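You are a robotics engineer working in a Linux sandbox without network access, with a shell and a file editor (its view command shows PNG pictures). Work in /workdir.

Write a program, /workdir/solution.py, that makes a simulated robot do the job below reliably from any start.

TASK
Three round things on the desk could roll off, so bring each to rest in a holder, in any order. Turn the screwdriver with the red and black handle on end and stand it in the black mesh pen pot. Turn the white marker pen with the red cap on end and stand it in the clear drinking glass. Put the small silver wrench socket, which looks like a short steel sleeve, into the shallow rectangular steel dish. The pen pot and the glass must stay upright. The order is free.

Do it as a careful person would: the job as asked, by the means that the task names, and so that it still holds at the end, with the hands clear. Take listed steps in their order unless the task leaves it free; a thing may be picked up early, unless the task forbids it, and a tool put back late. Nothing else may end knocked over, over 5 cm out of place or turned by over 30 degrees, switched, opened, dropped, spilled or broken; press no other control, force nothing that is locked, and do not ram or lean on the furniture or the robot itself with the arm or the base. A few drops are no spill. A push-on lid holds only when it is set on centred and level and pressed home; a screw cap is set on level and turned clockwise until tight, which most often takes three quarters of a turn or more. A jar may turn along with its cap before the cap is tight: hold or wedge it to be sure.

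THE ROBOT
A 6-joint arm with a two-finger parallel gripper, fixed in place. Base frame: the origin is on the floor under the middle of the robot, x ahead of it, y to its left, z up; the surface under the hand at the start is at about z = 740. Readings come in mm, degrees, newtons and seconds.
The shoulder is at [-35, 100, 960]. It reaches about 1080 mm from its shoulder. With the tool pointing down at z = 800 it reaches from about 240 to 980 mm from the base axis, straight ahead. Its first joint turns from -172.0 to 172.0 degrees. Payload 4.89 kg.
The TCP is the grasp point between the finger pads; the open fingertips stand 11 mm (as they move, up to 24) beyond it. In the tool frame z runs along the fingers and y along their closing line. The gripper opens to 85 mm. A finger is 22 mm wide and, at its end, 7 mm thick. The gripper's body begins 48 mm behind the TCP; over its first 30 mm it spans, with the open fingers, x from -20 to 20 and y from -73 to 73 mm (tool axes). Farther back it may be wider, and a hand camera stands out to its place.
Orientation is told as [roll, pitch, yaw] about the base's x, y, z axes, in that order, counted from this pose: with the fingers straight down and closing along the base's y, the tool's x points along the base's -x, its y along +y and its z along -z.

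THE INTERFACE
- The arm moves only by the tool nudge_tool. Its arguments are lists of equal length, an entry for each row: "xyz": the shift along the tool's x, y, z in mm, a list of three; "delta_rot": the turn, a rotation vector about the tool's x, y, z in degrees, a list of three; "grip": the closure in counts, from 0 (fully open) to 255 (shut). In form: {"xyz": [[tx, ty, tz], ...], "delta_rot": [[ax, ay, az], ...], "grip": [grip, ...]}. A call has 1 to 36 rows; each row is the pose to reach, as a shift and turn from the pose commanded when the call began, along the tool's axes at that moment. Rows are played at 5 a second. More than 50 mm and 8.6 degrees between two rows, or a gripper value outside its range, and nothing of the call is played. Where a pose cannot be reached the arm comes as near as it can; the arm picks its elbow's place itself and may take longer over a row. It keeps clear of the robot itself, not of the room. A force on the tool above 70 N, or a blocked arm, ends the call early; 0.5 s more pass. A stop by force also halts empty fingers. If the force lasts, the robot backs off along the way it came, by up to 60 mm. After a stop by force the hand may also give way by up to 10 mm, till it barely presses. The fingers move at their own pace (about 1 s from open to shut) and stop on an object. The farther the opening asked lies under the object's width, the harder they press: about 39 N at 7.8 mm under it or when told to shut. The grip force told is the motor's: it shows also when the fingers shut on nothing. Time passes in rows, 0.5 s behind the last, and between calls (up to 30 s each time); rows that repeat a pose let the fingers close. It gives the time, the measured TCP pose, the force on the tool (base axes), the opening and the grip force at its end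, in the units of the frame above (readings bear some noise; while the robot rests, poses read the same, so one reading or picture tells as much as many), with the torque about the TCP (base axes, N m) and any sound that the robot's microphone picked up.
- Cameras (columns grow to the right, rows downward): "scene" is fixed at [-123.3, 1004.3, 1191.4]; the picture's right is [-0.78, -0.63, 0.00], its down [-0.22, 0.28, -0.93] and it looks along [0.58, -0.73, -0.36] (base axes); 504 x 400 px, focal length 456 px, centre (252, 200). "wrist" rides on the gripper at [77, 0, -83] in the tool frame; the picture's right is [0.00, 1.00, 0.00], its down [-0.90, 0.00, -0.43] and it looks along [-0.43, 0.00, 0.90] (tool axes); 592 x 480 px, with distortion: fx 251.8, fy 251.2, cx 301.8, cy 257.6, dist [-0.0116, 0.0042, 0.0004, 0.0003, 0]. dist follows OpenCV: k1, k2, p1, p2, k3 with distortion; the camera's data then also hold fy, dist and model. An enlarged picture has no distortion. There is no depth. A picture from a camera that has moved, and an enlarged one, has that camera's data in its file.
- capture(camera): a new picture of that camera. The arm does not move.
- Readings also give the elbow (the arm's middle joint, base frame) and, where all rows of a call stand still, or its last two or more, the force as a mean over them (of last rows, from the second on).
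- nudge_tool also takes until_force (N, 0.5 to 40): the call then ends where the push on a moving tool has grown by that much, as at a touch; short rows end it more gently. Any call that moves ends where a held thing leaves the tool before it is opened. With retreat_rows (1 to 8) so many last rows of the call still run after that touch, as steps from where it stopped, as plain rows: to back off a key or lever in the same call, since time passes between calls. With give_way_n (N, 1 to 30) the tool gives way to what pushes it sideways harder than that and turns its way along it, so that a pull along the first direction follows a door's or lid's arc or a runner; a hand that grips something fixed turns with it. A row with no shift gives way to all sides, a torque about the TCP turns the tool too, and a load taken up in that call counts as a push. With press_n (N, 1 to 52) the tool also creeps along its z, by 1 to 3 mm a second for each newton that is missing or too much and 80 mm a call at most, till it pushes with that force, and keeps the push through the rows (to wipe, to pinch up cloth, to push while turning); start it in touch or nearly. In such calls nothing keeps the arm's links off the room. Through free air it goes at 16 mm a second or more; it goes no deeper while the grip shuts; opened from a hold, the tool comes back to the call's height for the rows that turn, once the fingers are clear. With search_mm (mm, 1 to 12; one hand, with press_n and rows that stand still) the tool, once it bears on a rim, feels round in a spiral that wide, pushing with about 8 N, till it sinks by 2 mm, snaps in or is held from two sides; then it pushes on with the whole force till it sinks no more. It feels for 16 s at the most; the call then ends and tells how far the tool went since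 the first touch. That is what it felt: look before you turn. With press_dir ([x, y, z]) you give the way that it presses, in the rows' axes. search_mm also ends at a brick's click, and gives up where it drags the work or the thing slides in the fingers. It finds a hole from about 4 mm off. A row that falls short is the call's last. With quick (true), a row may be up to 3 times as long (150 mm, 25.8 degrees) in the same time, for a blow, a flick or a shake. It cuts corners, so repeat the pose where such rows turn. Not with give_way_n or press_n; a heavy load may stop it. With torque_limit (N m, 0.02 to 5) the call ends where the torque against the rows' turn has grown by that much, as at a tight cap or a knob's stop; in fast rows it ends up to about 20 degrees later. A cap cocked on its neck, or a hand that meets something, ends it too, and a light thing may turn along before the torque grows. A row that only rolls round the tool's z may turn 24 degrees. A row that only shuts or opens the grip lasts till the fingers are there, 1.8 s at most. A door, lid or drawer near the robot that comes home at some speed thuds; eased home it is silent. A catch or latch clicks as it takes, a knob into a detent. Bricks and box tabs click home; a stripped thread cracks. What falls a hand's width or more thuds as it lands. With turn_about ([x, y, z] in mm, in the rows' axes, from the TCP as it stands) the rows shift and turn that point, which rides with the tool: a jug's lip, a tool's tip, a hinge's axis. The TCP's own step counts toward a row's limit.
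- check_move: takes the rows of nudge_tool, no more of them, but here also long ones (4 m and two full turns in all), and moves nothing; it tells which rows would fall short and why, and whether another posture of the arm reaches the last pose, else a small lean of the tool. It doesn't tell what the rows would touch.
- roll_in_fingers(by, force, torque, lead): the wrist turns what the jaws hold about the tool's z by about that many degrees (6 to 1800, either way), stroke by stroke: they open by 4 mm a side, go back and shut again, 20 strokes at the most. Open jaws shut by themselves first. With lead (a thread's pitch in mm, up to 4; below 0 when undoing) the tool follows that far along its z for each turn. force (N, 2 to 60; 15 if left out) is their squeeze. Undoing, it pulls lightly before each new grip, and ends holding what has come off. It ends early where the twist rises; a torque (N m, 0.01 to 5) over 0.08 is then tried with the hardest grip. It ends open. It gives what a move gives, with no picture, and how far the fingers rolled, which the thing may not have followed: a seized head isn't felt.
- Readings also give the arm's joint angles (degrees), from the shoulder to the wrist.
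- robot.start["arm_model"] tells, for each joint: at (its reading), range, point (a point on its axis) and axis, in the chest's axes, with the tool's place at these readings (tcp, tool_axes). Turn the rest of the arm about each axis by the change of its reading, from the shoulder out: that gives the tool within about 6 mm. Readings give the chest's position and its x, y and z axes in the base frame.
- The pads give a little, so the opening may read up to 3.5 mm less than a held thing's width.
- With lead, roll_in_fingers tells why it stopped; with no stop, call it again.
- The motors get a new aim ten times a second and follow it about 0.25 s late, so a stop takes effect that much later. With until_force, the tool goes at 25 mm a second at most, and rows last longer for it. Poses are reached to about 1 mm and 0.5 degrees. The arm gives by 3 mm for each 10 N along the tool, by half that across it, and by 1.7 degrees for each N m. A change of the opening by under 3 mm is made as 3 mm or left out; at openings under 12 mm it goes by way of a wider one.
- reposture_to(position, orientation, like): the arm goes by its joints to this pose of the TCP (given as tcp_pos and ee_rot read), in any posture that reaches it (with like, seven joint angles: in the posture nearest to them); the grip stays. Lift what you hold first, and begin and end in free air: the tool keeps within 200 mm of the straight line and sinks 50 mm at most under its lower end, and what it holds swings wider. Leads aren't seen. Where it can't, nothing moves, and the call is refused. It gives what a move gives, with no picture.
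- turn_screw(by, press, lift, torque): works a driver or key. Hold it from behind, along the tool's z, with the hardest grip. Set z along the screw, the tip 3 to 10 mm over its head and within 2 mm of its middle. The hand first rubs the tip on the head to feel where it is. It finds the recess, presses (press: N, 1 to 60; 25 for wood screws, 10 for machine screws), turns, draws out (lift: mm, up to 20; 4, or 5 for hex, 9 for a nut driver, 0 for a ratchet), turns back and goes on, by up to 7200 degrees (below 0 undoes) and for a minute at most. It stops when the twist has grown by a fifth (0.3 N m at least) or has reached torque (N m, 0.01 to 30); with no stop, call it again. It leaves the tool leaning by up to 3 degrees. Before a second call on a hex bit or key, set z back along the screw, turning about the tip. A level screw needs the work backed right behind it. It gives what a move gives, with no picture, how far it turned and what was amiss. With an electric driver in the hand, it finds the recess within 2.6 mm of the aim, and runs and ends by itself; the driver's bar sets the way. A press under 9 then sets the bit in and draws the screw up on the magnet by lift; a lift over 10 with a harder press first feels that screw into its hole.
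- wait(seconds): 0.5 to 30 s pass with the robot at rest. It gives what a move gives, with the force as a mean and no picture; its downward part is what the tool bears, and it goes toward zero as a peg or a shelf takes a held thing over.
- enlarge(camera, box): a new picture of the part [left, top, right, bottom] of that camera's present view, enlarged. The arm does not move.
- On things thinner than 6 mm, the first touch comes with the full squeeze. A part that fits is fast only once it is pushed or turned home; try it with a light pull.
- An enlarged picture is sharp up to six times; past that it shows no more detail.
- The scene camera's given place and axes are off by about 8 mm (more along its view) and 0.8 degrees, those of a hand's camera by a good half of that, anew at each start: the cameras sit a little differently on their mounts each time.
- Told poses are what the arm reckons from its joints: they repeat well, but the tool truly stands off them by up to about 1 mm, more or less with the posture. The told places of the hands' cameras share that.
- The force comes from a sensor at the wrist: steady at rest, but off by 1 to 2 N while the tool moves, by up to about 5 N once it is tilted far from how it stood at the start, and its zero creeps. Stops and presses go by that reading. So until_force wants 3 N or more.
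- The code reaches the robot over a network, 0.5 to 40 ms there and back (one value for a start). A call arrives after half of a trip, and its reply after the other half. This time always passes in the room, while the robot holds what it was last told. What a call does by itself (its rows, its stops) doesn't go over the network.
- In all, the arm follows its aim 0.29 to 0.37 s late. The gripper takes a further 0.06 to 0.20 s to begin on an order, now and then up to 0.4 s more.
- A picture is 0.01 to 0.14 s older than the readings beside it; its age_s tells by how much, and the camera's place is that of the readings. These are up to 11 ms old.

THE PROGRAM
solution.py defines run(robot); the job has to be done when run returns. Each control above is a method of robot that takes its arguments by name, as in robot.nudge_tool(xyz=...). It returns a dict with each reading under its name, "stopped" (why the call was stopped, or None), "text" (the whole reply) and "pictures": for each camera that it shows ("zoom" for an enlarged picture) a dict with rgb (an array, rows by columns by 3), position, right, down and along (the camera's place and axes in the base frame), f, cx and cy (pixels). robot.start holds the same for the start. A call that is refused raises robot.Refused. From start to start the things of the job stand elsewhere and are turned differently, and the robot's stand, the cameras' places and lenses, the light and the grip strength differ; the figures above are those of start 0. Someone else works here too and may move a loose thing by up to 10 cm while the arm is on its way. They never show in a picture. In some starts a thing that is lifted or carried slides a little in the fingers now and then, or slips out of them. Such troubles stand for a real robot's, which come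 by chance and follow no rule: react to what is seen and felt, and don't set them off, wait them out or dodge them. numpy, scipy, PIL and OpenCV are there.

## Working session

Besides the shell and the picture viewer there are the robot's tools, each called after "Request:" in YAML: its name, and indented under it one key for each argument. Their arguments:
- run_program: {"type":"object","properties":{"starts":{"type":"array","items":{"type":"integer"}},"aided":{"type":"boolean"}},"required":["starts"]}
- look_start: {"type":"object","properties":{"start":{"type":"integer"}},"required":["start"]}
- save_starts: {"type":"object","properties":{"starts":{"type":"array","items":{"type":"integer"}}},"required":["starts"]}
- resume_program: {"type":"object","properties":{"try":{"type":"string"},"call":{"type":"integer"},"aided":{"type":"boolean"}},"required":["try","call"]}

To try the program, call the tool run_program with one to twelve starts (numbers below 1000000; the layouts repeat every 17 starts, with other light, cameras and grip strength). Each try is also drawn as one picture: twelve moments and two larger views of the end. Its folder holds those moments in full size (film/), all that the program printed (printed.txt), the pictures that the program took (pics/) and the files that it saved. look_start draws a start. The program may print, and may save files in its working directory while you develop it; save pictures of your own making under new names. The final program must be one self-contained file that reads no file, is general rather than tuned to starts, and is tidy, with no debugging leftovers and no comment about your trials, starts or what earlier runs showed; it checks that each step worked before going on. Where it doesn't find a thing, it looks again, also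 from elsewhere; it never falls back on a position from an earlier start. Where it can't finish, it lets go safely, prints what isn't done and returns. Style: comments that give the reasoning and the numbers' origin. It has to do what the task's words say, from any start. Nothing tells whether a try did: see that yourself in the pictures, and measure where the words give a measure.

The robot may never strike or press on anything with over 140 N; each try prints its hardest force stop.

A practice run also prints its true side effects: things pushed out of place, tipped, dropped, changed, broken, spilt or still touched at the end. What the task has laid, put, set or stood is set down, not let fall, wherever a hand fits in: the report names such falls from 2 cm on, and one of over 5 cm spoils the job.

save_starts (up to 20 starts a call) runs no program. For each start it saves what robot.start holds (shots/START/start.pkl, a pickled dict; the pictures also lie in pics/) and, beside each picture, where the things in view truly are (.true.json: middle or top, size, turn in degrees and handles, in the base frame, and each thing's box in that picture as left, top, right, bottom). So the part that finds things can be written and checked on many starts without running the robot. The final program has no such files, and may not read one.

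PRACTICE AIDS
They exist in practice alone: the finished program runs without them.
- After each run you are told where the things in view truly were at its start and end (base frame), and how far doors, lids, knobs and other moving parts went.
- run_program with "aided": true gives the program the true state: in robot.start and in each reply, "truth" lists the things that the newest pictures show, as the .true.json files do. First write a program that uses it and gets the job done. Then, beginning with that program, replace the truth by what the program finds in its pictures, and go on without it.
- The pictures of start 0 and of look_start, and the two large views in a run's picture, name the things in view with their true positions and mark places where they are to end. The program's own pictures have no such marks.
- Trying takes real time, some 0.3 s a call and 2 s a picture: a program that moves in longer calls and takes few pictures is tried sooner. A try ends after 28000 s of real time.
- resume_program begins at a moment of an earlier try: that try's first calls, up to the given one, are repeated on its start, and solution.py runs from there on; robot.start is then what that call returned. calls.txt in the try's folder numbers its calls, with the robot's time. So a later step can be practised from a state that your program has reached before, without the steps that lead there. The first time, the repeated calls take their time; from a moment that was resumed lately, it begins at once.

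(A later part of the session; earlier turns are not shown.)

```bash
cd /workdir && cat src/50_shapes.py src/60_desk.py
```

```text
# ---------------------------------------------------------------- finding things

def ramp(value, nothing, full):
    return ((value - nothing) / (full - nothing)).clip(0, 1)


def red(rgb):
    """Pure red only: the brown floor and orange things have more green than blue."""
    r, g, b = np.moveaxis(rgb, -1, 0)
    return ramp((r - g - np.abs(g - b)) / (r + 0.08), 0.12, 0.32)


def black(rgb):
    return ramp(rgb.max(axis=-1), 0.65, 0.45) * (1 - red(rgb))


def pale(rgb):
    return ramp(rgb.min(axis=-1), 0.35, 0.55)


def not_red(rgb):
    return 1 - red(rgb)


def not_black(rgb):
    return 1 - black(rgb)


def grey(rgb):
    """Without colour, as steel is."""
    return ramp(np.ptp(rgb, axis=-1) / (rgb.max(axis=-1) + 0.2), 0.35, 0.2)


def silver(rgb):
    """Grey, and not as dark as black plastic."""
    return grey(rgb) * ramp(rgb.max(axis=-1), 0.2, 0.4)


def blur(image, cells):
    if np.iscomplexobj(image):
        return blur(image.real, cells) + 1j * blur(image.imag, cells)
    return cv2.GaussianBlur(image, (0, 0), cells)


def slope(rgb):
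    """The relative change of brightness from cell to cell, as complex numbers."""
    gy, gx = np.gradient(blur(np.log(rgb.mean(axis=-1) + 0.2), 0.8))
    return gx + 1j * gy


def edge(rgb):
    """Sharp edges and thin lines, by their doubled angle so that bright and dark ones count alike.

    Taking off the mean slope removes the soft edges of shadows. Each edge is scaled by
    the strongest nearby, or by the grain (1 % a cell), so the light doesn't matter.
    """
    slopes = slope(rgb)
    doubled = (slopes - blur(slopes, 1.5)) ** 2
    return blur(doubled, 0.8) / (cv2.dilate(blur(np.abs(doubled), 0.8), np.ones((3, 3))) + 0.01 ** 2)


def plain(rgb):
    """Bare desk: pale, without colour and without edges."""
    return pale(rgb) * grey(rgb) * ramp(np.abs(slope(rgb)), 0.04, 0.015)


def busy(rgb):
    """Full of highlights and dark streaks, as chrome is."""
    return ramp(blur(np.abs(slope(rgb)), 1.5), 0.01, 0.05)


def spot(rgb, step):
    """Darker than its surroundings, and under 30 mm across."""
    light = blur(rgb.mean(axis=-1), 1.5 / step)
    size = int(15 / step) * 2 + 1
    around = cv2.morphologyEx(light, cv2.MORPH_CLOSE, np.ones((size, size)))
    return ramp(1 - light / (around + 0.01), 0.04, 0.35) * grey(rgb)


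def fuse(views, grid, feature, height):
    """The mean over the views of a feature of the level plane at this height.

    What lies at that height adds up, all else smears. Near views count for more.
    """
    points = grid.at(height)
    total, weights = 0, 1e-3
    for view in views:
        rgb, seen = view.sample(points)
        weight = cv2.erode(seen, np.ones((5, 5))) * 300 ** 2 / ((points - view.eye) ** 2).sum(axis=-1)
        values = spot(rgb, grid.step) if feature is spot else feature(rgb)
        total, weights = total + values * weight, weights + weight
    return (total / weights).astype(np.complex64 if feature is edge else np.float32)


@dataclass
class Part:
    """Places on a thing (x + iy about its middle) where a feature shows, and an edge's normals."""
    feature: object
    height: float
    points: np.ndarray
    normals: object = 1

    def weights(self, spin):
        """What to multiply the feature's values by to get their mean, with the thing turned by spin."""
        even = np.full(len(self.points), 1 / len(self.points), np.float32)
        return (even * np.conj(self.normals * spin) ** 2).astype(np.complex64) if self.feature is edge else even


def patch(feature, height, start, end, width):
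    u, v = np.meshgrid(np.linspace(start, end, 13)[1::2], np.linspace(-width / 2, width / 2, 9)[1::2])
    return Part(feature, height, (u + 1j * v).ravel())


def arc(feature, height, radius, start=0, end=360, count=16):
    normals = np.exp(1j * np.radians(np.linspace(start, end, count, endpoint=False)))
    return Part(feature, height, radius * normals, normals)


def stroke(feature, height, start, end):
    return Part(feature, height, np.linspace(start, end, 25)[1::2], 1j * (end - start) / abs(end - start))


def outline(length, width):
    corners = [complex(length * a, width * b) / 2 for a, b in ((1, 1), (-1, 1), (-1, -1), (1, -1))]
    return [(corners[k - 1], corners[k]) for k in range(4)]


def sides(feature, height, length, width):
    return [stroke(feature, height, start, end) for start, end in outline(length, width)]


def flanks(feature, height, start, end, offset):
    return [stroke(feature, height, start + 1j * y, end + 1j * y) for y in (-offset, offset)]


def rim(height, radius):
    return [arc(edge, height, radius, start, start + 120) for start in (0, 120, 240)]


@dataclass
class Wall:
    """A piece of a thing's bulk: all within a radius of a line, from the desk up to a height."""
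    start: complex
    end: complex
    radius: float
    height: float


@dataclass
class Shape:
    """How a thing looks from above. A match needs all parts: their geometric mean is its score."""
    parts: list
    yaws: range
    enough: float       # a score that lies between the thing's own and those of its look-alikes
    walls: list
    small: bool = False

    @property
    def radius(self):
        return max(np.abs(part.points).max() for part in self.parts)


@dataclass
class Sighting:
    shape: Shape
    place: np.ndarray       # the thing's middle, at the desk's height
    yaw: float
    score: float            # 1 is just enough
    pitch: float = 0        # of a rod that leans on something, and how far that lifts its middle
    lift: float = 0

    @property
    def frame(self):
        return pose_of(self.place + self.lift * UP) @ turn(UP, self.yaw) @ turn(Y, -self.pitch)

    @property
    def sure(self):
        return self.score >= 1

    def local(self, xy):
        """Places as x + iy in the thing's frame."""
        return (xy[..., 0] + 1j * xy[..., 1] - complex(*self.place[:2])) * np.exp(-1j * np.radians(self.yaw))


# Sizes were measured in enlarged pictures. A yaw points to the marker's cap and to the
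# screwdriver's tip. The colours of a round body show about half a radius over its axis.
MARKER = Shape([patch(red, 13, 21, 67.5, 17), patch(red, 13, -67.5, -59, 16), patch(pale, 13, -57, 17, 12),
                *flanks(not_red, 13, 21, 67, 17)], range(0, 360, 4), 0.82, [Wall(-59, 59, 11, 21)])
SCREWDRIVER = Shape([patch(red, 24, -102, -86, 26), patch(black, 24, -86, -25, 30), patch(red, 20, -25, 0, 26),
                     *flanks(not_red, 20, -102, 0, 22), *flanks(edge, 8, 8, 100, 2.5), patch(spot, 5, 86, 102, 3),
                     *flanks(not_black, 8, 10, 100, 11)], range(0, 360, 3), 0.66,
                    [Wall(-86, -15, 17, 32), Wall(0, 100, 4, 15)])
POT = Shape([*rim(97, 38.5), arc(black, 4, 27), arc(black, 4, 12)], range(1), 0.46, [Wall(0, 0, 40, 98)])
GLASS = Shape([*rim(91, 38), arc(not_black, 4, 22)], range(1), 0.5, [Wall(0, 0, 40, 92)])
DISH = Shape([*sides(edge, 19, 118, 88), *sides(edge, 1, 118, 88), patch(grey, 10, -55, 55, 80),
              patch(not_black, 10, -35, 35, 50)], range(0, 180, 4), 0.4,
             [Wall(start, end, 1, 20) for start, end in outline(118, 88)])
SOCKET = Shape([*rim(28, 7.5), arc(spot, 28, 4), *(arc(silver, 20, 8, start, start + 120) for start in (0, 120, 240)),
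                arc(plain, 14, 26, count=24), arc(plain, 14, 38, count=24)], range(1), 0.54, [Wall(0, 0, 9, 28)], True)
FALLEN_SOCKET = Shape([*sides(edge, 9, 28, 18), patch(spot, 12, -14, 14, 16),
                       *(patch(feature, 12, 0, end, 16) for feature in (silver, busy) for end in (-14, 14)),
                       arc(plain, 9, 24, count=24), arc(plain, 9, 36, count=24)],
                      range(0, 180, 10), 0.42, [Wall(-8, 8, 10, 18)], True)
SHAPES = {"socket": [SOCKET, FALLEN_SOCKET], "marker": [MARKER], "screwdriver": [SCREWDRIVER],
          "dish": [DISH], "glass": [GLASS], "pot": [POT]}


def visible_part(sighting, view, edges_only):
    """The shape without the points that the view doesn't show, or None if that leaves too little."""
    wanted, parts = [part for part in sighting.shape.parts if part.feature is edge or not edges_only], []
    for part in wanted:
        points = part.points * np.exp(1j * np.radians(sighting.yaw))
        places = sighting.place + np.column_stack([points.real, points.imag, np.full(len(points), part.height)])
        # A point only counts if it is in view with the thing a little off as well.
        seen = view.sample(places + 5 * np.array([X, Y, -X, -Y])[:, None])[1].all(axis=0)
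        if seen.mean() > 0.2:
            parts.append(replace(part, points=part.points[seen], normals=(part.normals * np.ones(len(seen)))[seen]))
    return replace(sighting.shape, parts=parts) if len(parts) >= 0.5 * len(wanted) else None


def match(shape, views, grid, allowed, count=1):
    """The best places of a shape among the allowed cells of a grid, best first."""
    maps = {key: fuse(views, grid, *key) for key in {(part.feature, part.height) for part in shape.parts}}
    scores, yaws = coarse_scores(shape, maps, grid)
    scores *= allowed
    found = []
    for _ in range(count):
        best = np.unravel_index(scores.argmax(), scores.shape)
        found.append(refine(shape, maps, grid, grid.xy[best], yaws[best]) if scores[best]
                     else Sighting(shape, np.r_[grid.xy.mean(axis=(0, 1)), DESK], 0, 0))
        scores[distance(grid.xy, grid.xy[best]) < 25] = 0
    return sorted(found, key=lambda sighting: -sighting.score)


def coarse_scores(shape, maps, grid):
    """The shape's best score and yaw at every cell, tried about every 2.5 mm."""
    size, stride = len(grid.xy), max(1, round(2.5 / grid.step))
    border = int(shape.radius / grid.step) + 2
    padded = {key: np.pad(image, border) for key, image in maps.items()}
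    scores, yaws = np.zeros((size, size), np.float32), np.zeros((size, size))
    for yaw in shape.yaws:
        spin, score = np.exp(1j * np.radians(yaw)), 1
        for part in shape.parts:
            image, total = padded[part.feature, part.height], 0
            for point, weight in zip(part.points * spin / grid.step, part.weights(spin)):
                row, column = border + round(point.imag), border + round(point.real)
                total = total + weight * image[row:row + size:stride, column:column + size:stride]
            score = score * total.real.clip(1e-3) ** (1 / len(shape.parts))
        better = score > scores[::stride, ::stride]
        scores[::stride, ::stride][better], yaws[::stride, ::stride][better] = score[better], yaw
    return scores, yaws


def refine(shape, maps, grid, xy, yaw):
    smooth = {key: blur(image, 1.0 / grid.step) for key, image in maps.items()}

    def score(x):
        spin, total = np.exp(1j * np.radians(x[2] if len(shape.yaws) > 1 else 0)), 1
        for part in shape.parts:
            cells = (part.points * spin + complex(*(x[:2] - grid.corner))) / grid.step
            values = ndimage.map_coordinates(smooth[part.feature, part.height], [cells.imag, cells.real], order=1)
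            total *= max(1e-3, (values @ part.weights(spin)).real)
        return total ** (1 / len(shape.parts))

    start = np.r_[xy, yaw]
    best = minimize(lambda x: -score(x), start, method="Nelder-Mead",
                    options={"initial_simplex": np.vstack([start, start + 2 * np.eye(3)]), "xatol": 0.1})
    return Sighting(shape, np.r_[best.x[:2], DESK], best.x[2], -best.fun / shape.enough)


def floor_edges(dish, view):
    """The area in mm² that sharp edges cover on the dish's floor."""
    grid = Grid(dish.place, 75, 0.5)
    # Only the floor that shows through the mouth counts, 5 mm clear of the walls.
    mouth = grid.xy + (view.eye[:2] - grid.xy) * 19 / (view.eye[2] - DESK)
    local = dish.local(np.array([grid.xy, mouth]))
    floor = ((np.abs(local.real) < 54) & (np.abs(local.imag) < 39)).all(axis=0)
    return (np.abs(fuse([view], grid, edge, 1))[floor] > 0.5).sum() * grid.step ** 2


def socket_is_in(dish, wide, close):
    """Its outline and bore make 130 mm of edges, each 1.5 mm wide; the bare floor has only soft reflections."""
    return np.mean([floor_edges(dish, view) for view in close]) > 85


def red_level(holder, views, radius, heights):
    """The most red that every view shows at one place, this near a holder's axis and at one of these heights."""
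    grid = Grid(holder.place, radius + 5, 1.0)
    near = distance(grid.xy, holder.place[:2]) < radius
    levels = [[blur(fuse([view], grid, red, height), 2)[near] for height in heights] for view in views]
    return np.min(levels, axis=0).max()


def marker_is_in(glass, wide, close):
    """Both its ends are red, and the upper one stands out of the glass, upright or leaning over the rim."""
    return red_level(glass, wide, 52, range(115, 145, 5)) > 0.35


def screwdriver_is_in(pot, wide, close):
    """The red collar of its handle is in the pot's mouth."""
    return red_level(pot, wide, 28, range(85, 105, 5)) > 0.35


# ---------------------------------------------------------------- the map of the desk

TALL = ("glass", "pot")     # they can be knocked over, and are too deep for the fingers


def bare(rgb):
    """The desk, lit or in shade. Its shadows are brownish, whereas light grey plastic is some 5 % bluer."""
    cool = (rgb[..., 1:].max(axis=-1) - rgb[..., 0]).clip(0)
    return ramp(rgb.min(axis=-1) - 5 * cool, 0.62, 0.76) * grey(rgb)


def plan_gap(xy, sighting, wall):
    """The level distance from places to one wall of a thing."""
    local, span = sighting.local(xy), wall.end - wall.start
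    share = ((local - wall.start) / span).real.clip(0, 1) if span else 0
    return np.abs(local - wall.start - share * span) - wall.radius


class Desk:
    """Where the things of the job are, and how much room the rest leaves."""

    LEVELS = np.arange(0, 160, 4)

    def __init__(self, views):
        self.grid = Grid(WORK_CENTRE, WORK_HALF, 4.0)
        self.things, self.filled, self.distances = {}, {}, None
        self.failed = []        # where the fingertips were to be in grips that failed
        self.covered = np.zeros(self.grid.xy.shape[:2], bool)
        top = largest(fuse(views, self.grid, bare, 0) > 0.6).astype(np.uint8)
        top = cv2.fillConvexPoly(np.zeros_like(top), cv2.convexHull(cv2.findNonZero(top)), 1)
        self.inland = ndimage.distance_transform_edt(top, sampling=4)       # each cell's distance from the edge

    def holds(self, shape, xy):
        """Where a thing may be: on the desk and within the arm's reach.

        Knobs, rims and the ends of tools can pass for a small thing, so that also has to be on open desk.
        """
        cell = self.grid.cell(xy)
        allowed = (self.inland[cell] > 0) & (distance(xy, SHOULDER[:2]) < 1080)
        if shape.small:
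            others = [(thing, wall) for thing in self.things.values() if not thing.shape.small
                      for wall in thing.shape.walls]
            allowed &= ~self.covered[cell] & np.all([plan_gap(xy, *other) > 3 for other in others], axis=0)
        return allowed

    def search(self, shapes, views, place, reach):
        """The best sighting within this distance of a place. A later shape is only tried if needed."""
        found = []
        for shape in shapes:
            step = (0.5 if shape.small else 1.0) if reach < 50 else 1.5
            grid = Grid(place, shape.radius + reach + 5, step)
            found += match(shape, views, grid, self.holds(shape, grid.xy) & (distance(grid.xy, place[:2]) < reach))
            if found[-1].sure:
                break
        return max(found, key=lambda sighting: sighting.score)

    def carve(self, views):
        """Map all that isn't a thing of the job.

        Wherever bare desk is seen through a place, that place is empty. What is left
        encloses the clutter with some to spare on top, so it is cut off at the height
        of the tallest near the work, the transmitter's sticks.
        """
        apart = self.inland > 12
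        for sighting in self.things.values():
            gap = np.min([plan_gap(self.grid.xy, sighting, wall) for wall in sighting.shape.walls], axis=0)
            apart &= ~ndimage.binary_fill_holes(gap < 22)       # with its shadow
        standing, heights = apart, np.full(apart.shape, -1)
        for level in range(4, 72, 8):
            standing = ndimage.binary_opening(standing & (fuse(views, self.grid, bare, level) < 0.35))
            heights[standing] = level + 4
        self.distances = ndimage.distance_transform_edt(self.LEVELS > heights[..., None], sampling=4).astype(np.float32)
        # Patches of over 2000 mm² are more than the socket with its shadow.
        patches, _ = ndimage.label((fuse(views, self.grid, plain, 8) < 0.3) & apart | (heights > 0))
        large = (patches > 0) & (np.bincount(patches.ravel())[patches] * self.grid.step ** 2 > 2000)
        self.covered = ndimage.binary_fill_holes(large)

    def gaps(self, balls, without=None):
        """Each ball's distance from the things of the job, and from the clutter."""
        height, radius = balls[..., 2] - DESK, balls[..., 3]
        known = np.full(height.shape, np.inf)
        for name, sighting in self.things.items():
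            for wall in (sighting.shape.walls + self.filled.get(name, [])) * (name != without):
                beside, over = plan_gap(balls, sighting, wall), height - wall.height - 2 * sighting.lift
                known = np.minimum(known, np.hypot(beside.clip(0), over.clip(0)) + np.maximum(beside, over).clip(max=0))
        level = np.rint(height / 4).astype(int).clip(0, len(self.LEVELS) - 1)
        clutter = self.distances[(*self.grid.cell(balls), level)] + (height - self.LEVELS[-1]).clip(0)
        return known - radius, clutter - radius

    def room(self, poses, balls):
        """For each pose the least gap left by the arm and these balls on the tool, the desk included."""
        balls = np.concatenate([carried(poses, balls), arm_balls(poses)], axis=-2)
        return np.min([*self.gaps(balls), balls[..., 2] - DESK - balls[..., 3]], axis=(0, -1))

    def peril(self, poses, load):
        """For each pose, a cost for how badly a slip of the load would end.

        It may roll off the desk, the sooner the nearer the edge and the longer the
        fall, or it may land on the clutter, or on or in a tall holder.
        """
        balls = carried(poses, load)
        middle, fall = balls.mean(axis=-2)[..., :2], (balls[..., 2] - balls[..., 3]).min(axis=-1) - DESK
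        cell = self.grid.cell(middle)
        off_desk = np.exp(-self.inland[cell] / (25 + fall / 3)) + 3 * (self.inland[cell] < 10)
        on_tall = sum(np.exp(-(distance(middle, self.things[name].place[:2]) / 55) ** 2) for name in TALL)
        return (fall / 230) ** 2 + off_desk + on_tall + np.exp(-self.distances[..., 0][cell] / 20) / 2

    def above(self, pose):
        """The lowest pose over this one that is clear of what lies flat, and has room for the open hand."""
        poses = [raised(pose, height) for height in range(70, 300, 15)]
        return next((higher for higher in poses if self.room(higher, hand_balls(85)) > 10), poses[-1])

    def crowding(self, poses, opening, without=None):
        """A cost for each pose of the hand, endless where it can't be taken or would touch a known thing.

        The clutter's map errs on the large side, so it counts for less and bars nothing.
        """
        balls = np.concatenate([carried(poses, hand_balls(opening)), arm_balls(poses)], axis=-2)
        known, clutter = self.gaps(balls, without)
        known[..., PADS:] = np.minimum(known, balls[..., 2] - DESK - balls[..., 3])[..., PADS:]
        spare = slack(poses)
        cost = (np.exp(-known / 7) + 0.3 * np.exp(-clutter.clip(-15) / 7)).sum(axis=-1) + np.exp(-spare.clip(0) / 8)
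        return np.where((spare > 0) & (known.min(axis=-1) > 1), cost, np.inf)
```

```bash
cd /workdir && cat src/65_hold.py src/70_plan.py; cat dev/e_in.py dev/log.py dev/p1.py
```

```text
# ---------------------------------------------------------------- things that don't lie flat

# Things as stacks of cylinders, from the end that goes down: (from, to, radius, whether it is red).
# They were measured in pictures of the held thing; its rounded ends are left out.
SOCKET_BANDS = [(0, 28, 9, False)]
MARKER_CAP_UP = [(1, 7.5, 8, True), (7.5, 87.5, 8.5, False), (87.5, 133.5, 9.5, True)]
MARKER_CAP_DOWN = [(135 - end, 135 - start, *rest) for start, end, *rest in reversed(MARKER_CAP_UP)]
SCREWDRIVER_TIP_UP = [(5, 14, 15, True), (14, 76.5, 17, False), (76.5, 101, 13, True), (101, 204, 3, False)]

# Frames at the ends of a lying rod, with x leading out of it. The screwdriver lies 4 degrees off level.
CAP, PLUG = shift(67.5, 0, 9), turn(UP, 180) @ shift(67.5, 0, 9)
BUTT = turn(UP, 180) @ shift(102, 0, 18) @ turn(Y, -4)
RODS = {"marker": (PLUG, MARKER_CAP_UP), "screwdriver": (BUTT, SCREWDRIVER_TIP_UP)}


def rod_balls(bands):
    """A stack of cylinders as balls along z."""
    return np.array([(0, 0, z, radius) for start, end, radius, _ in bands
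                     for z in np.arange(max(start, radius), end, 8)], float)


@dataclass
class Hold:
    """How a thing sits in the hand.

    Its foot is the point that is to be set down, with z up and x away from the wrist.
    The camera is always on the foot's side of the fingers, and so sees the foot.
    """
    foot: np.ndarray        # in the tool frame
    bands: list
    width: float            # where it is gripped

    def fits(self, opening):
        """Whether shut fingers have the thing between them; their pads give by up to 3.5 mm."""
        return abs(opening - self.width) < 4.5

    @property
    def balls(self):
        return carried(self.foot, rod_balls(self.bands))


def rod_scores(feet, axes, bands, view):
    """For places of a rod's foot and its axes, how well the view shows red on its red bands and none around them."""
    beside = unit(np.cross(axes, feet - view.eye))
    poses = pose_of(feet, np.stack([np.cross(beside, axes), beside, axes], axis=-1))
    redness = np.where(view.free > 0, red(view.rgb), 0.5).astype(np.float32)
    scores = []
    for start, end, radius, _ in (band for band in bands if band[3]):
        # Three lines along the side that faces the camera, and one beside either flank.
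        lines = [(-radius, 0), *((-0.9 * radius, b * 0.4 * radius) for b in (-1, 1)),
                 *((-0.1 * radius, b * (radius + 2.5)) for b in (-1, 1))]
        points = np.array([(x, y, z, 0) for x, y in lines for z in np.arange(start - 7.5, end + 8)])
        on_band = (np.abs(points[:, 1]) < radius) & (start < points[:, 2]) & (points[:, 2] < end)
        u, v = np.moveaxis(view.pixel(carried(poses, points)[..., :3]).astype(np.float32), -1, 0)
        values = cv2.remap(redness, u, v, cv2.INTER_LINEAR, borderValue=0.5)
        scores += [values[:, on_band].mean(axis=1), 1 - values[:, ~on_band].mean(axis=1)]
    return np.prod(scores, axis=0) ** (1 / len(scores))


def seen_hold(hold, view, pose):
    """A rod's hold as a view shows it, and the score of that fit.

    Between flat pads a rod can only slide along itself and pivot about their closing
    line. A coarse search over both, in mm and degrees, is followed by a fine one.
    """
    foot, pinch = hold.foot, shift(-3, 0, 16)
    for reach in (30, 3):
        steps = np.linspace(-reach, reach, 31)
        pivots = pinch @ turn(Y, steps) @ np.linalg.inv(pinch)
        feet = (pivots[:, None] @ foot @ pose_of(np.outer(steps, UP))).reshape(-1, 4, 4)
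        scores = rod_scores(place_of(pose @ feet), (pose @ feet)[:, :3, 2], hold.bands, view)
        foot = feet[scores.argmax()]
    return replace(hold, foot=foot), scores.max()


def red_lumps(views, place):
    """The middles of red things near a place: where the rays to them from two views meet."""
    grid, rays, lumps = Grid(place, 200, 1.0), [], []
    for view in views:
        labels, _ = ndimage.label(blur(fuse([view], grid, red, 20), 1.5) > 0.4)
        large = 1 + np.flatnonzero(np.bincount(labels.ravel())[1:] > 60)      # half of the marker's plug
        rays.append([grid.at(20)[labels == label].mean(axis=0) - view.eye for label in large])
    for a, b in product(*rays):
        s, t = np.linalg.lstsq(np.column_stack([a, -b]), views[1].eye - views[0].eye, rcond=None)[0]
        here, there = views[0].eye + s * a, views[1].eye + t * b
        if distance(here, there) < 6 and DESK < here[2] < DESK + 150:
            lumps.append((here + there) / 2)
    return lumps


def leaning_rod(name, views, place):
    """A sighting of a rod near this place that has come down on top of something; None if there is none.

    Red lumps that are spaced like its two bands are tried either way round, give or take
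    4 mm. The right way scores about 0.92, the wrong one 0.78.
    """
    (end, bands), found = RODS[name], []
    first, second = ((start + stop) / 2 for start, stop, _, is_red in bands if is_red)
    for pair in permutations(red_lumps(views, place), 2):
        if abs(distance(*pair) - (second - first)) < 8:
            pairs = pair + np.reshape(list(product((0, -4, 4), repeat=6)), (-1, 2, 3))
            axes = unit(pairs[:, 1] - pairs[:, 0])
            feet = pairs.mean(axis=1) - axes * (first + second) / 2
            scores = np.mean([rod_scores(feet, axes, bands, view) for view in views], axis=0)
            found.append((scores.max() / 0.86, feet[0], axes[0]))
    if not found:
        return None
    score, foot, axis = max(found, key=lambda each: each[0])
    # The rays tell heights to some 10 mm: an end that seems about as near the desk rests on it.
    low = min(foot[2] + z * axis[2] - radius for *_, z, radius in rod_balls(bands)[[0, -1]]) - DESK
    yaw, pitch = np.degrees([np.arctan2(axis[1], axis[0]), np.arcsin(axis[2]) + np.arcsin(end[2, 0])])
    middle = foot - place_of(turn(UP, yaw) @ turn(Y, -pitch) @ end) - UP * low * (low < 12)
    seen = Sighting(SHAPES[name][0], np.r_[middle[:2], DESK], yaw, score, pitch, middle[2] - DESK)
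    return seen if seen.sure and seen.lift > 9 else None


# ---------------------------------------------------------------- grips and releases

@dataclass
class Task:
    thing: str
    holder: str
    floor: float        # heights of the holder's inside floor and of its rim
    rim: float
    lean: float         # of the thing when it is let go
    play: float         # how far it may slide in the fingers without that being seen
    stand_off: tuple    # how far short of the holder, and beside it, the hand stops to see it
    is_in: object       # tells from views of the holder whether the thing is in it


@dataclass
class Grip:
    hand: np.ndarray        # in the thing's frame
    hold: Hold
    opening: float          # on the way down
    cost: float


# How much the fingers open over a width, and what that costs. The first covers all errors of seeing.
# The second covers the usual 2 mm, and is for a thing that has come to lie close to another.
SPARE = 22
SPARES = {SPARE: 0, 10: 2.5}


def hand_over(site, pitch, width, opening, height):
    """The hand pitched about its closing line over a site, with its lowest corner at this height.

    Also gives how far that corner then reaches past the site.
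    """
    tip = fingertip(width)
    hand = turn(Y, 180 - pitch) @ turn(UP, 180) @ shift(4 * np.sign(pitch), 0, 5 - tip)
    corners = np.array([(x, y * (opening / 2 + 7), tip, 0) for x in (-11, 11) for y in (-1, 1)])
    sink = (carried(site @ hand, corners)[:, 2].min() - height) / site[2, 2]
    return site @ shift(z=-sink) @ hand, sink - carried(hand, corners)[:, 2].min()


def socket_grips(yaws, height, lowest, width=18, cost=0):
    """Grips from above, about this height and with the fingertips no lower than that.

    A pitch gains reach. The pads are wider than the socket, so beside a wall they have to be off its middle.
    """
    for yaw, pitch, off, spare in product(yaws, range(-60, 61, 10), (0, -5, 5), SPARES):
        foot = turn(UP, yaw)
        hand, _ = hand_over(foot @ shift(off, 0, height), pitch, width, width + spare, lowest)
        yield Grip(hand, Hold(np.linalg.inv(hand) @ foot, SOCKET_BANDS, width), width + spare,
                   cost + (pitch / 25) ** 2 + (off / 4) ** 2 + SPARES[spare])


def rod_grips(axis, bands, reach, width, pitches=range(0, 45, 5), best=30, leans=range(-15, 16, 5), cost=0):
    """Grips on a lying rod, this far from its foot; axis is a frame at the foot, with x leading out of it.

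    Pitched toward the foot now, the hand will still point downward when the rod
    stands on end, which keeps the wrist up off the desk.
    """
    for pitch, lean, spare in product(pitches, leans, SPARES):
        along = axis @ turn(X, lean)
        hand, bite = hand_over(along @ shift(-reach), pitch, width, width + spare, 1.5)
        if bite > 4.5:      # past the rod's axis, by more than the pads' rounded corners
            foot = np.linalg.inv(hand) @ along @ turn(X, 180) @ turn(Y, -90)
            yield Grip(hand, Hold(foot, bands, width), width + spare,
                       cost + ((pitch - best) / 20) ** 2 + abs(lean) / 10 + SPARES[spare])


def loose_grips(axis, bands, middle, sites):
    """Any grips at these sites (reach, width) of a rod, the better the nearer to the middle of its weight."""
    return [grip for reach, width in sites for grip in rod_grips(
        axis, bands, reach, width, range(-40, 41, 20), 0, range(-40, 41, 10), ((reach - middle) / 60) ** 2)]


def grips(shape):
    """The grips with which a thing of this shape can go into its holder, and those that only serve to move it."""
    if shape is SOCKET:
        return [*socket_grips(range(0, 360, 20), 18, 8)], []
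    if shape is FALLEN_SOCKET:
        # By its sides or by its ends. Taken askew, it turns in line as the fingers shut.
        return [grip for skew in (0, -20, 20) for yaw, width in ((0, 18), (90, 28))
                for grip in socket_grips((yaw + skew, yaw + skew + 180), 9, 1.5, width, abs(skew) / 10)], []
    if shape is MARKER:
        # Far from the foot, as the fingers have to stay over the glass; either end may go down.
        return ([*rod_grips(CAP, MARKER_CAP_DOWN, 115, 18), *rod_grips(PLUG, MARKER_CAP_UP, 115, 18)],
                loose_grips(CAP, MARKER_CAP_DOWN, 67, [(reach, 18) for reach in (8, 35, 67, 100, 127)]))
    # The heavy handle goes down: on its tip, the screwdriver would hang over the rim of the
    # light pot. So it is held by the shaft, close to the handle.
    return ([*rod_grips(BUTT, SCREWDRIVER_TIP_UP, 123, 6)],
            loose_grips(BUTT, SCREWDRIVER_TIP_UP, 60, [(30, 33), (52, 33), (123, 6), (150, 6), (175, 6)]))


BEFORE, OVER, INSIDE, SEATED, AWAY = range(5)


def releases(task, hold, holder):
    """The hand's five poses on the way in and out, for each way: a yaw about the holder, and a side.

    First the hand stands off, and sees the holder beside what it holds. Up to the rim
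    it points down far enough to see that. The thing then goes in along its own axis.
    """
    (short, aside), pitch = task.stand_off, np.degrees(np.arcsin(-hold.foot[2, 2]))
    bow = turn(Y, max(0, 38 - pitch - task.lean))
    middle, depth = shift(z=(task.floor + task.rim) / 2) @ turn(Y, task.lean), (task.rim - task.floor) / 2
    over, inside, seated = (middle @ shift(z=z) for z in (depth + 22, depth / 4 + task.play, -depth))
    hands = np.array([[shift(-short, side * aside, 3) @ over @ bow, over @ bow, inside, seated, seated]
                      for side in (-1, 1)]) @ np.linalg.inv(hold.foot)
    hands[:, AWAY] = shift(z=15) @ hands[:, AWAY] @ shift(z=-80)
    return (pose_of(holder.place) @ turn(UP, np.arange(0, 360, 10))[:, None, None] @ hands).reshape(-1, 5, 4, 4)


def best_release(desk, task, hold, start):
    """The cost and the way of the best release for a hand that comes from start; endless if there is none."""
    poses = releases(task, hold, desk.things[task.holder])
    passing = desk.gaps(carried(poses[:, :INSIDE], hold.balls), task.thing)[0].min(axis=-1)
    ways = np.flatnonzero((slack(poses).min(axis=1) > 0) & (passing.min(axis=1) > 5))
    if not len(ways):
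        return np.inf, None
    poses, before = poses[ways], poses[ways, BEFORE]
    tight = (desk.crowding(poses[:, :AWAY], hold.width, task.thing).mean(axis=1)
             + desk.crowding(poses[:, SEATED:], hold.width + SPARE, task.thing).mean(axis=1)
             + np.exp(([25, 0] - passing[ways]) / 7).sum(axis=1))        # a route wants 25 mm round a rod
    far = distance(place_of(before), place_of(start)) / 1000 + np.abs(joints(before) - joints(start))[:, 2] / 500
    costs = tight + far + 2 * desk.peril(before, hold.balls)
    return costs.min(), ways[costs.argmin()]


def grip_costs(desk, task, options):
    """A cost for each grip; it is high where the fingers have failed before."""
    poses = desk.things[task.thing].frame @ np.array([grip.hand for grip in options])
    costs, openings = np.array([(grip.cost, grip.opening) for grip in options]).T
    for opening in set(openings):
        alike = openings == opening
        costs[alike] += desk.crowding(poses[alike], opening, task.thing)
        for place in desk.failed:
            costs[alike] += 4 * np.exp(-(distance(finger_places(poses[alike], opening), place) / 12) ** 2).sum(axis=1)
    return costs


def best_grip(desk, task, options):
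    """The least cost of taking the thing and putting it into its holder, the grip, and the thing's frame."""
    frame, costs = desk.things[task.thing].frame, grip_costs(desk, task, options)
    best, least = None, np.inf
    for index in costs.argsort():
        if costs[index] >= least:
            break
        grip = options[index]
        total = costs[index] + best_release(desk, task, grip.hold, frame @ grip.hand)[0]
        if total < least:
            best, least = grip, total
    return least, best, frame


DETOUR = 4      # the cost of handling a thing twice; a finger inside the mapped clutter costs about 6


def best_move(desk, task, direct, loose):
    """The same if the thing is first taken in any way and laid down nearby; the frame is where it is to lie."""
    start, options = replace(desk.things[task.thing], pitch=0, lift=0).frame, direct + loose
    costs = grip_costs(desk, task, options)
    grip = options[costs.argmin()]
    for next_grip in sorted(direct, key=lambda each: each.cost):
        release = best_release(desk, task, next_grip.hold, start @ next_grip.hand)[0]
        if release < np.inf:
            break
    steps = np.array(list(product(range(-160, 161, 20), range(-160, 161, 20), [0])))
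    frames = (pose_of(steps)[:, None] @ start @ turn(UP, np.arange(0, 360, 30))).reshape(-1, 4, 4)
    body = carried(frames @ grip.hand, grip.hold.balls)
    # It has to lie free, and 50 mm from the desk's edge, as it may roll a little.
    free = (np.min(desk.gaps(body, task.thing), axis=0) > 15) & (desk.inland[desk.grid.cell(body)] > 50)
    frames = frames[free.all(axis=1)]
    if not len(frames):
        return np.inf, None, None
    totals = distance(place_of(frames), place_of(start)) / 200 + sum(
        desk.crowding(frames @ each.hand, each.hold.width + SPARE, task.thing) for each in (grip, next_grip))
    return DETOUR + costs.min() + totals.min() + release, grip, frames[totals.argmin()]


def plan_grip(desk, task):
    """The grip, and the thing's frame for laying it down again: where it is, unless it is better moved first."""
    direct, loose = grips(desk.things[task.thing].shape)
    plans = [best_grip(desk, task, direct)]
    if plans[0][0] > DETOUR:
        plans.append(best_move(desk, task, direct, loose))
    cost, grip, frame = min(plans, key=lambda plan: plan[0])
    if cost == np.inf:
        raise DeadEnd(f"the hand has no room or reach at the {task.thing} or the {task.holder}")
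    return grip, frame


def lowest_way(desk, start, goal, balls, share=0.0, aside=0.0):
    """Up, across and down, as low as leaves 12 mm all round; None if no height will do.

    The way across may bend aside, at some share of its length. All that stands on the
    desk is mapped as columns, so going straight up or down loses no room.
    """
    left = np.cross(UP, heading(np.degrees(np.arctan2(*place_of(goal - start)[1::-1]))))
    for height in range(int(min(start[2, 3], goal[2, 3]) - DESK), 400, 10):
        corners = [raised(start, height), raised(goal, height)]
        if aside:
            straight = [corners[0], *between(*corners, 15)]
            corners.insert(1, shift(*aside * left) @ straight[int(share * len(straight))])
        across = np.array([corners[0], *through(corners, 15)])
        if slack(across).min() > min(0, slack(start) - 1) and desk.room(across, balls).min() > 12:
            return through([start, *corners, goal])
    return None


def route(desk, start, goal, balls, load=None):
    """The lowest straight way; with a load, a short way on which a slip would do little harm."""
    def cost(way):
        return desk.peril(way, load).sum() + distance(place_of(way[1:]), place_of(way[:-1])).sum() / 70

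    bends = [] if load is None else product((0, 0.3, 0.6), (-130, -65, 65, 130))
    ways = [way for bend in ((), *bends) if (way := lowest_way(desk, start, goal, balls, *bend)) is not None]
    if not ways:
        raise Setback("there is no clear way for the hand")
    return ways[0] if load is None else min(ways, key=cost)


# Holders' sizes are from enlarged pictures. A rod is let go leaning a little, away from
# the hand, so that it settles against the far rim and not against the fingers. The socket
# has no marks that would show a slide, and the pads cover 20 mm of it.
TASKS = [
    Task("socket", "dish", floor=1.5, rim=20, lean=0, play=20, stand_off=(10, 0), is_in=socket_is_in),
    Task("marker", "glass", floor=10, rim=92, lean=10, play=0, stand_off=(90, 50), is_in=marker_is_in),
    Task("screwdriver", "pot", floor=4, rim=98, lean=6, play=0, stand_off=(90, 75), is_in=screwdriver_is_in),
]


exec(open('dev/log.py').read())
R={}
for d in sys.argv[1:]:
    L=log(d)
    for n,th in(('dish','socket'),('glass','marker'),('pot','screwdriver')):
        ks=[k for k,e in enumerate(L) if e['call']=='enlarge' and f'inspect({n})' in e['stack'] and not e['hold']]
        ks=list(zip(ks[::2],ks[1::2])); ks=ks[:2]+ks[2:][-1:]
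        for a,b in ks:
            e=L[b]; s=true_sighting(e,n); inn=np.linalg.norm(np.subtract(e['truth'][th]['centre'],e['truth'][n]['centre'])[:2])<55
            r=floor_edges(s,[view_of(L,a),view_of(L,b)]) if n=='dish' else red_level(s,[view_of(L,a-1),view_of(L,b-1)],*((52,range(115,145,5)) if n=='glass' else (28,range(85,105,5))))
            R.setdefault((n,bool(inn)),[]).append(np.round(r).astype(int).tolist() if n=='dish' else round(float(r),2))
for k,v in sorted(R.items()): print(k,v)
exec(open('dev/common.py').read())
def log(d):
    L=pickle.load(open(d+'/log.pkl','rb'))
    for e in L:
        if 'cam' in e: e['cam']['rgb']=cv2.imdecode(e['cam']['rgb'],1)
    return L
def view_of(L,k):
    e=L[k]; w=None
    if e['call']=='enlarge':
        j=max(i for i in range(k) if L[i]['call']=='capture'); w=view_of(L,j).white
    return View(e['cam'],e['mount'],e['hidden'],w)
def shown(L,k,mask=True):
    v=view_of(L,k); im=L[k]['cam']['rgb'].copy()
    if mask: im[(v.free-cv2.erode(v.free,np.ones((3,3))))>0]=(0,255,0)
    cv2.putText(im,f"{L[k]['n']} {L[k]['stack'][1]} {L[k]['stack'][2]}",(4,18),0,.6,(255,0,255),2); return im
def part_scores(s,views,step=1.):
    g=Grid(s.place,s.shape.radius+20,step); spin=np.exp(1j*np.radians(s.yaw)); out=[]
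    for p in s.shape.parts:
        m=blur(fuse(views,g,p.feature,p.height),1/step); c=(p.points*spin+complex(*(s.place[:2]-g.corner)))/step
        out.append(f"{p.feature.__name__[:4]}{(ndimage.map_coordinates(m,[c.imag,c.real],order=1)@p.weights(spin)).real:.2f}")
    return ' '.join(out)
def true_sighting(e,n,shape=None):
    t=e['truth'][n]; return Sighting(shape or SHAPES[n][0],np.r_[t['centre'][:2],DESK],t['yaw'],1)
def sweep_views(L):
    m=L[-1]['mount']; return [View(e['cam'],m,e['hidden']) for e in L[:22] if e['call']=='capture' and e['stack'][1]=='sweep']
def desk_of(L):
    V=sweep_views(L); desk=Desk(V)
    for n,(p,y,s) in [e for e in L if e['things']][0]['things'].items(): desk.things[n]=Sighting(SHAPES[n][0],p,y,s)
    desk.carve(V); return desk
exec(open('dev/log.py').read())
from multiprocessing import Pool
def state(L,desk,k):
    e=L[k]; desk.things={n:Sighting(SHAPES[n][0],p,y,s) for n,(p,y,s) in e['things'].items()}
    t=[t for t in TASKS if t.thing==e['task']][0]
    desk.filled={u.holder:[w] for u,w in zip(TASKS[:TASKS.index(t)],(Wall(0,0,10,35),Wall(0,0,52,150)))}
    for u in TASKS[:TASKS.index(t)]: desk.things.pop(u.thing,None)
    return t
def one(d):
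    cv2.setNumThreads(1); L=log(d); desk=desk_of(L); out=[]
    for k,e in enumerate(L[:260]):
        if e['call']=='capture' and e['stack'][1].startswith('take'):
            t=state(L,desk,k); c,g,_=best_grip(desk,t,grips(desk.things[t.thing].shape)[0])
            moved=''
            if c>DETOUR:
                try: g,rest=plan_grip(desk,t); moved='M' if distance(place_of(rest),desk.things[t.thing].place)>1 or not np.allclose(rest,desk.things[t.thing].frame) else 'd'
                except DeadEnd: moved='X'
            out.append((t.thing,round(float(c),1),moved,d[5:],k))
    return out
if __name__=='__main__':
    R=sum(Pool(2).map(one,sorted(glob.glob('runs/01[6789]_*'))+['runs/020_start120']),[])
    for n in ('socket','marker','screwdriver'):
        c=sorted([r for r in R if r[0]==n],key=lambda r:r[1]); print(n,len(c),'median',c[len(c)//2][1],[r[1:] for r in c if r[1]>3.5])
```

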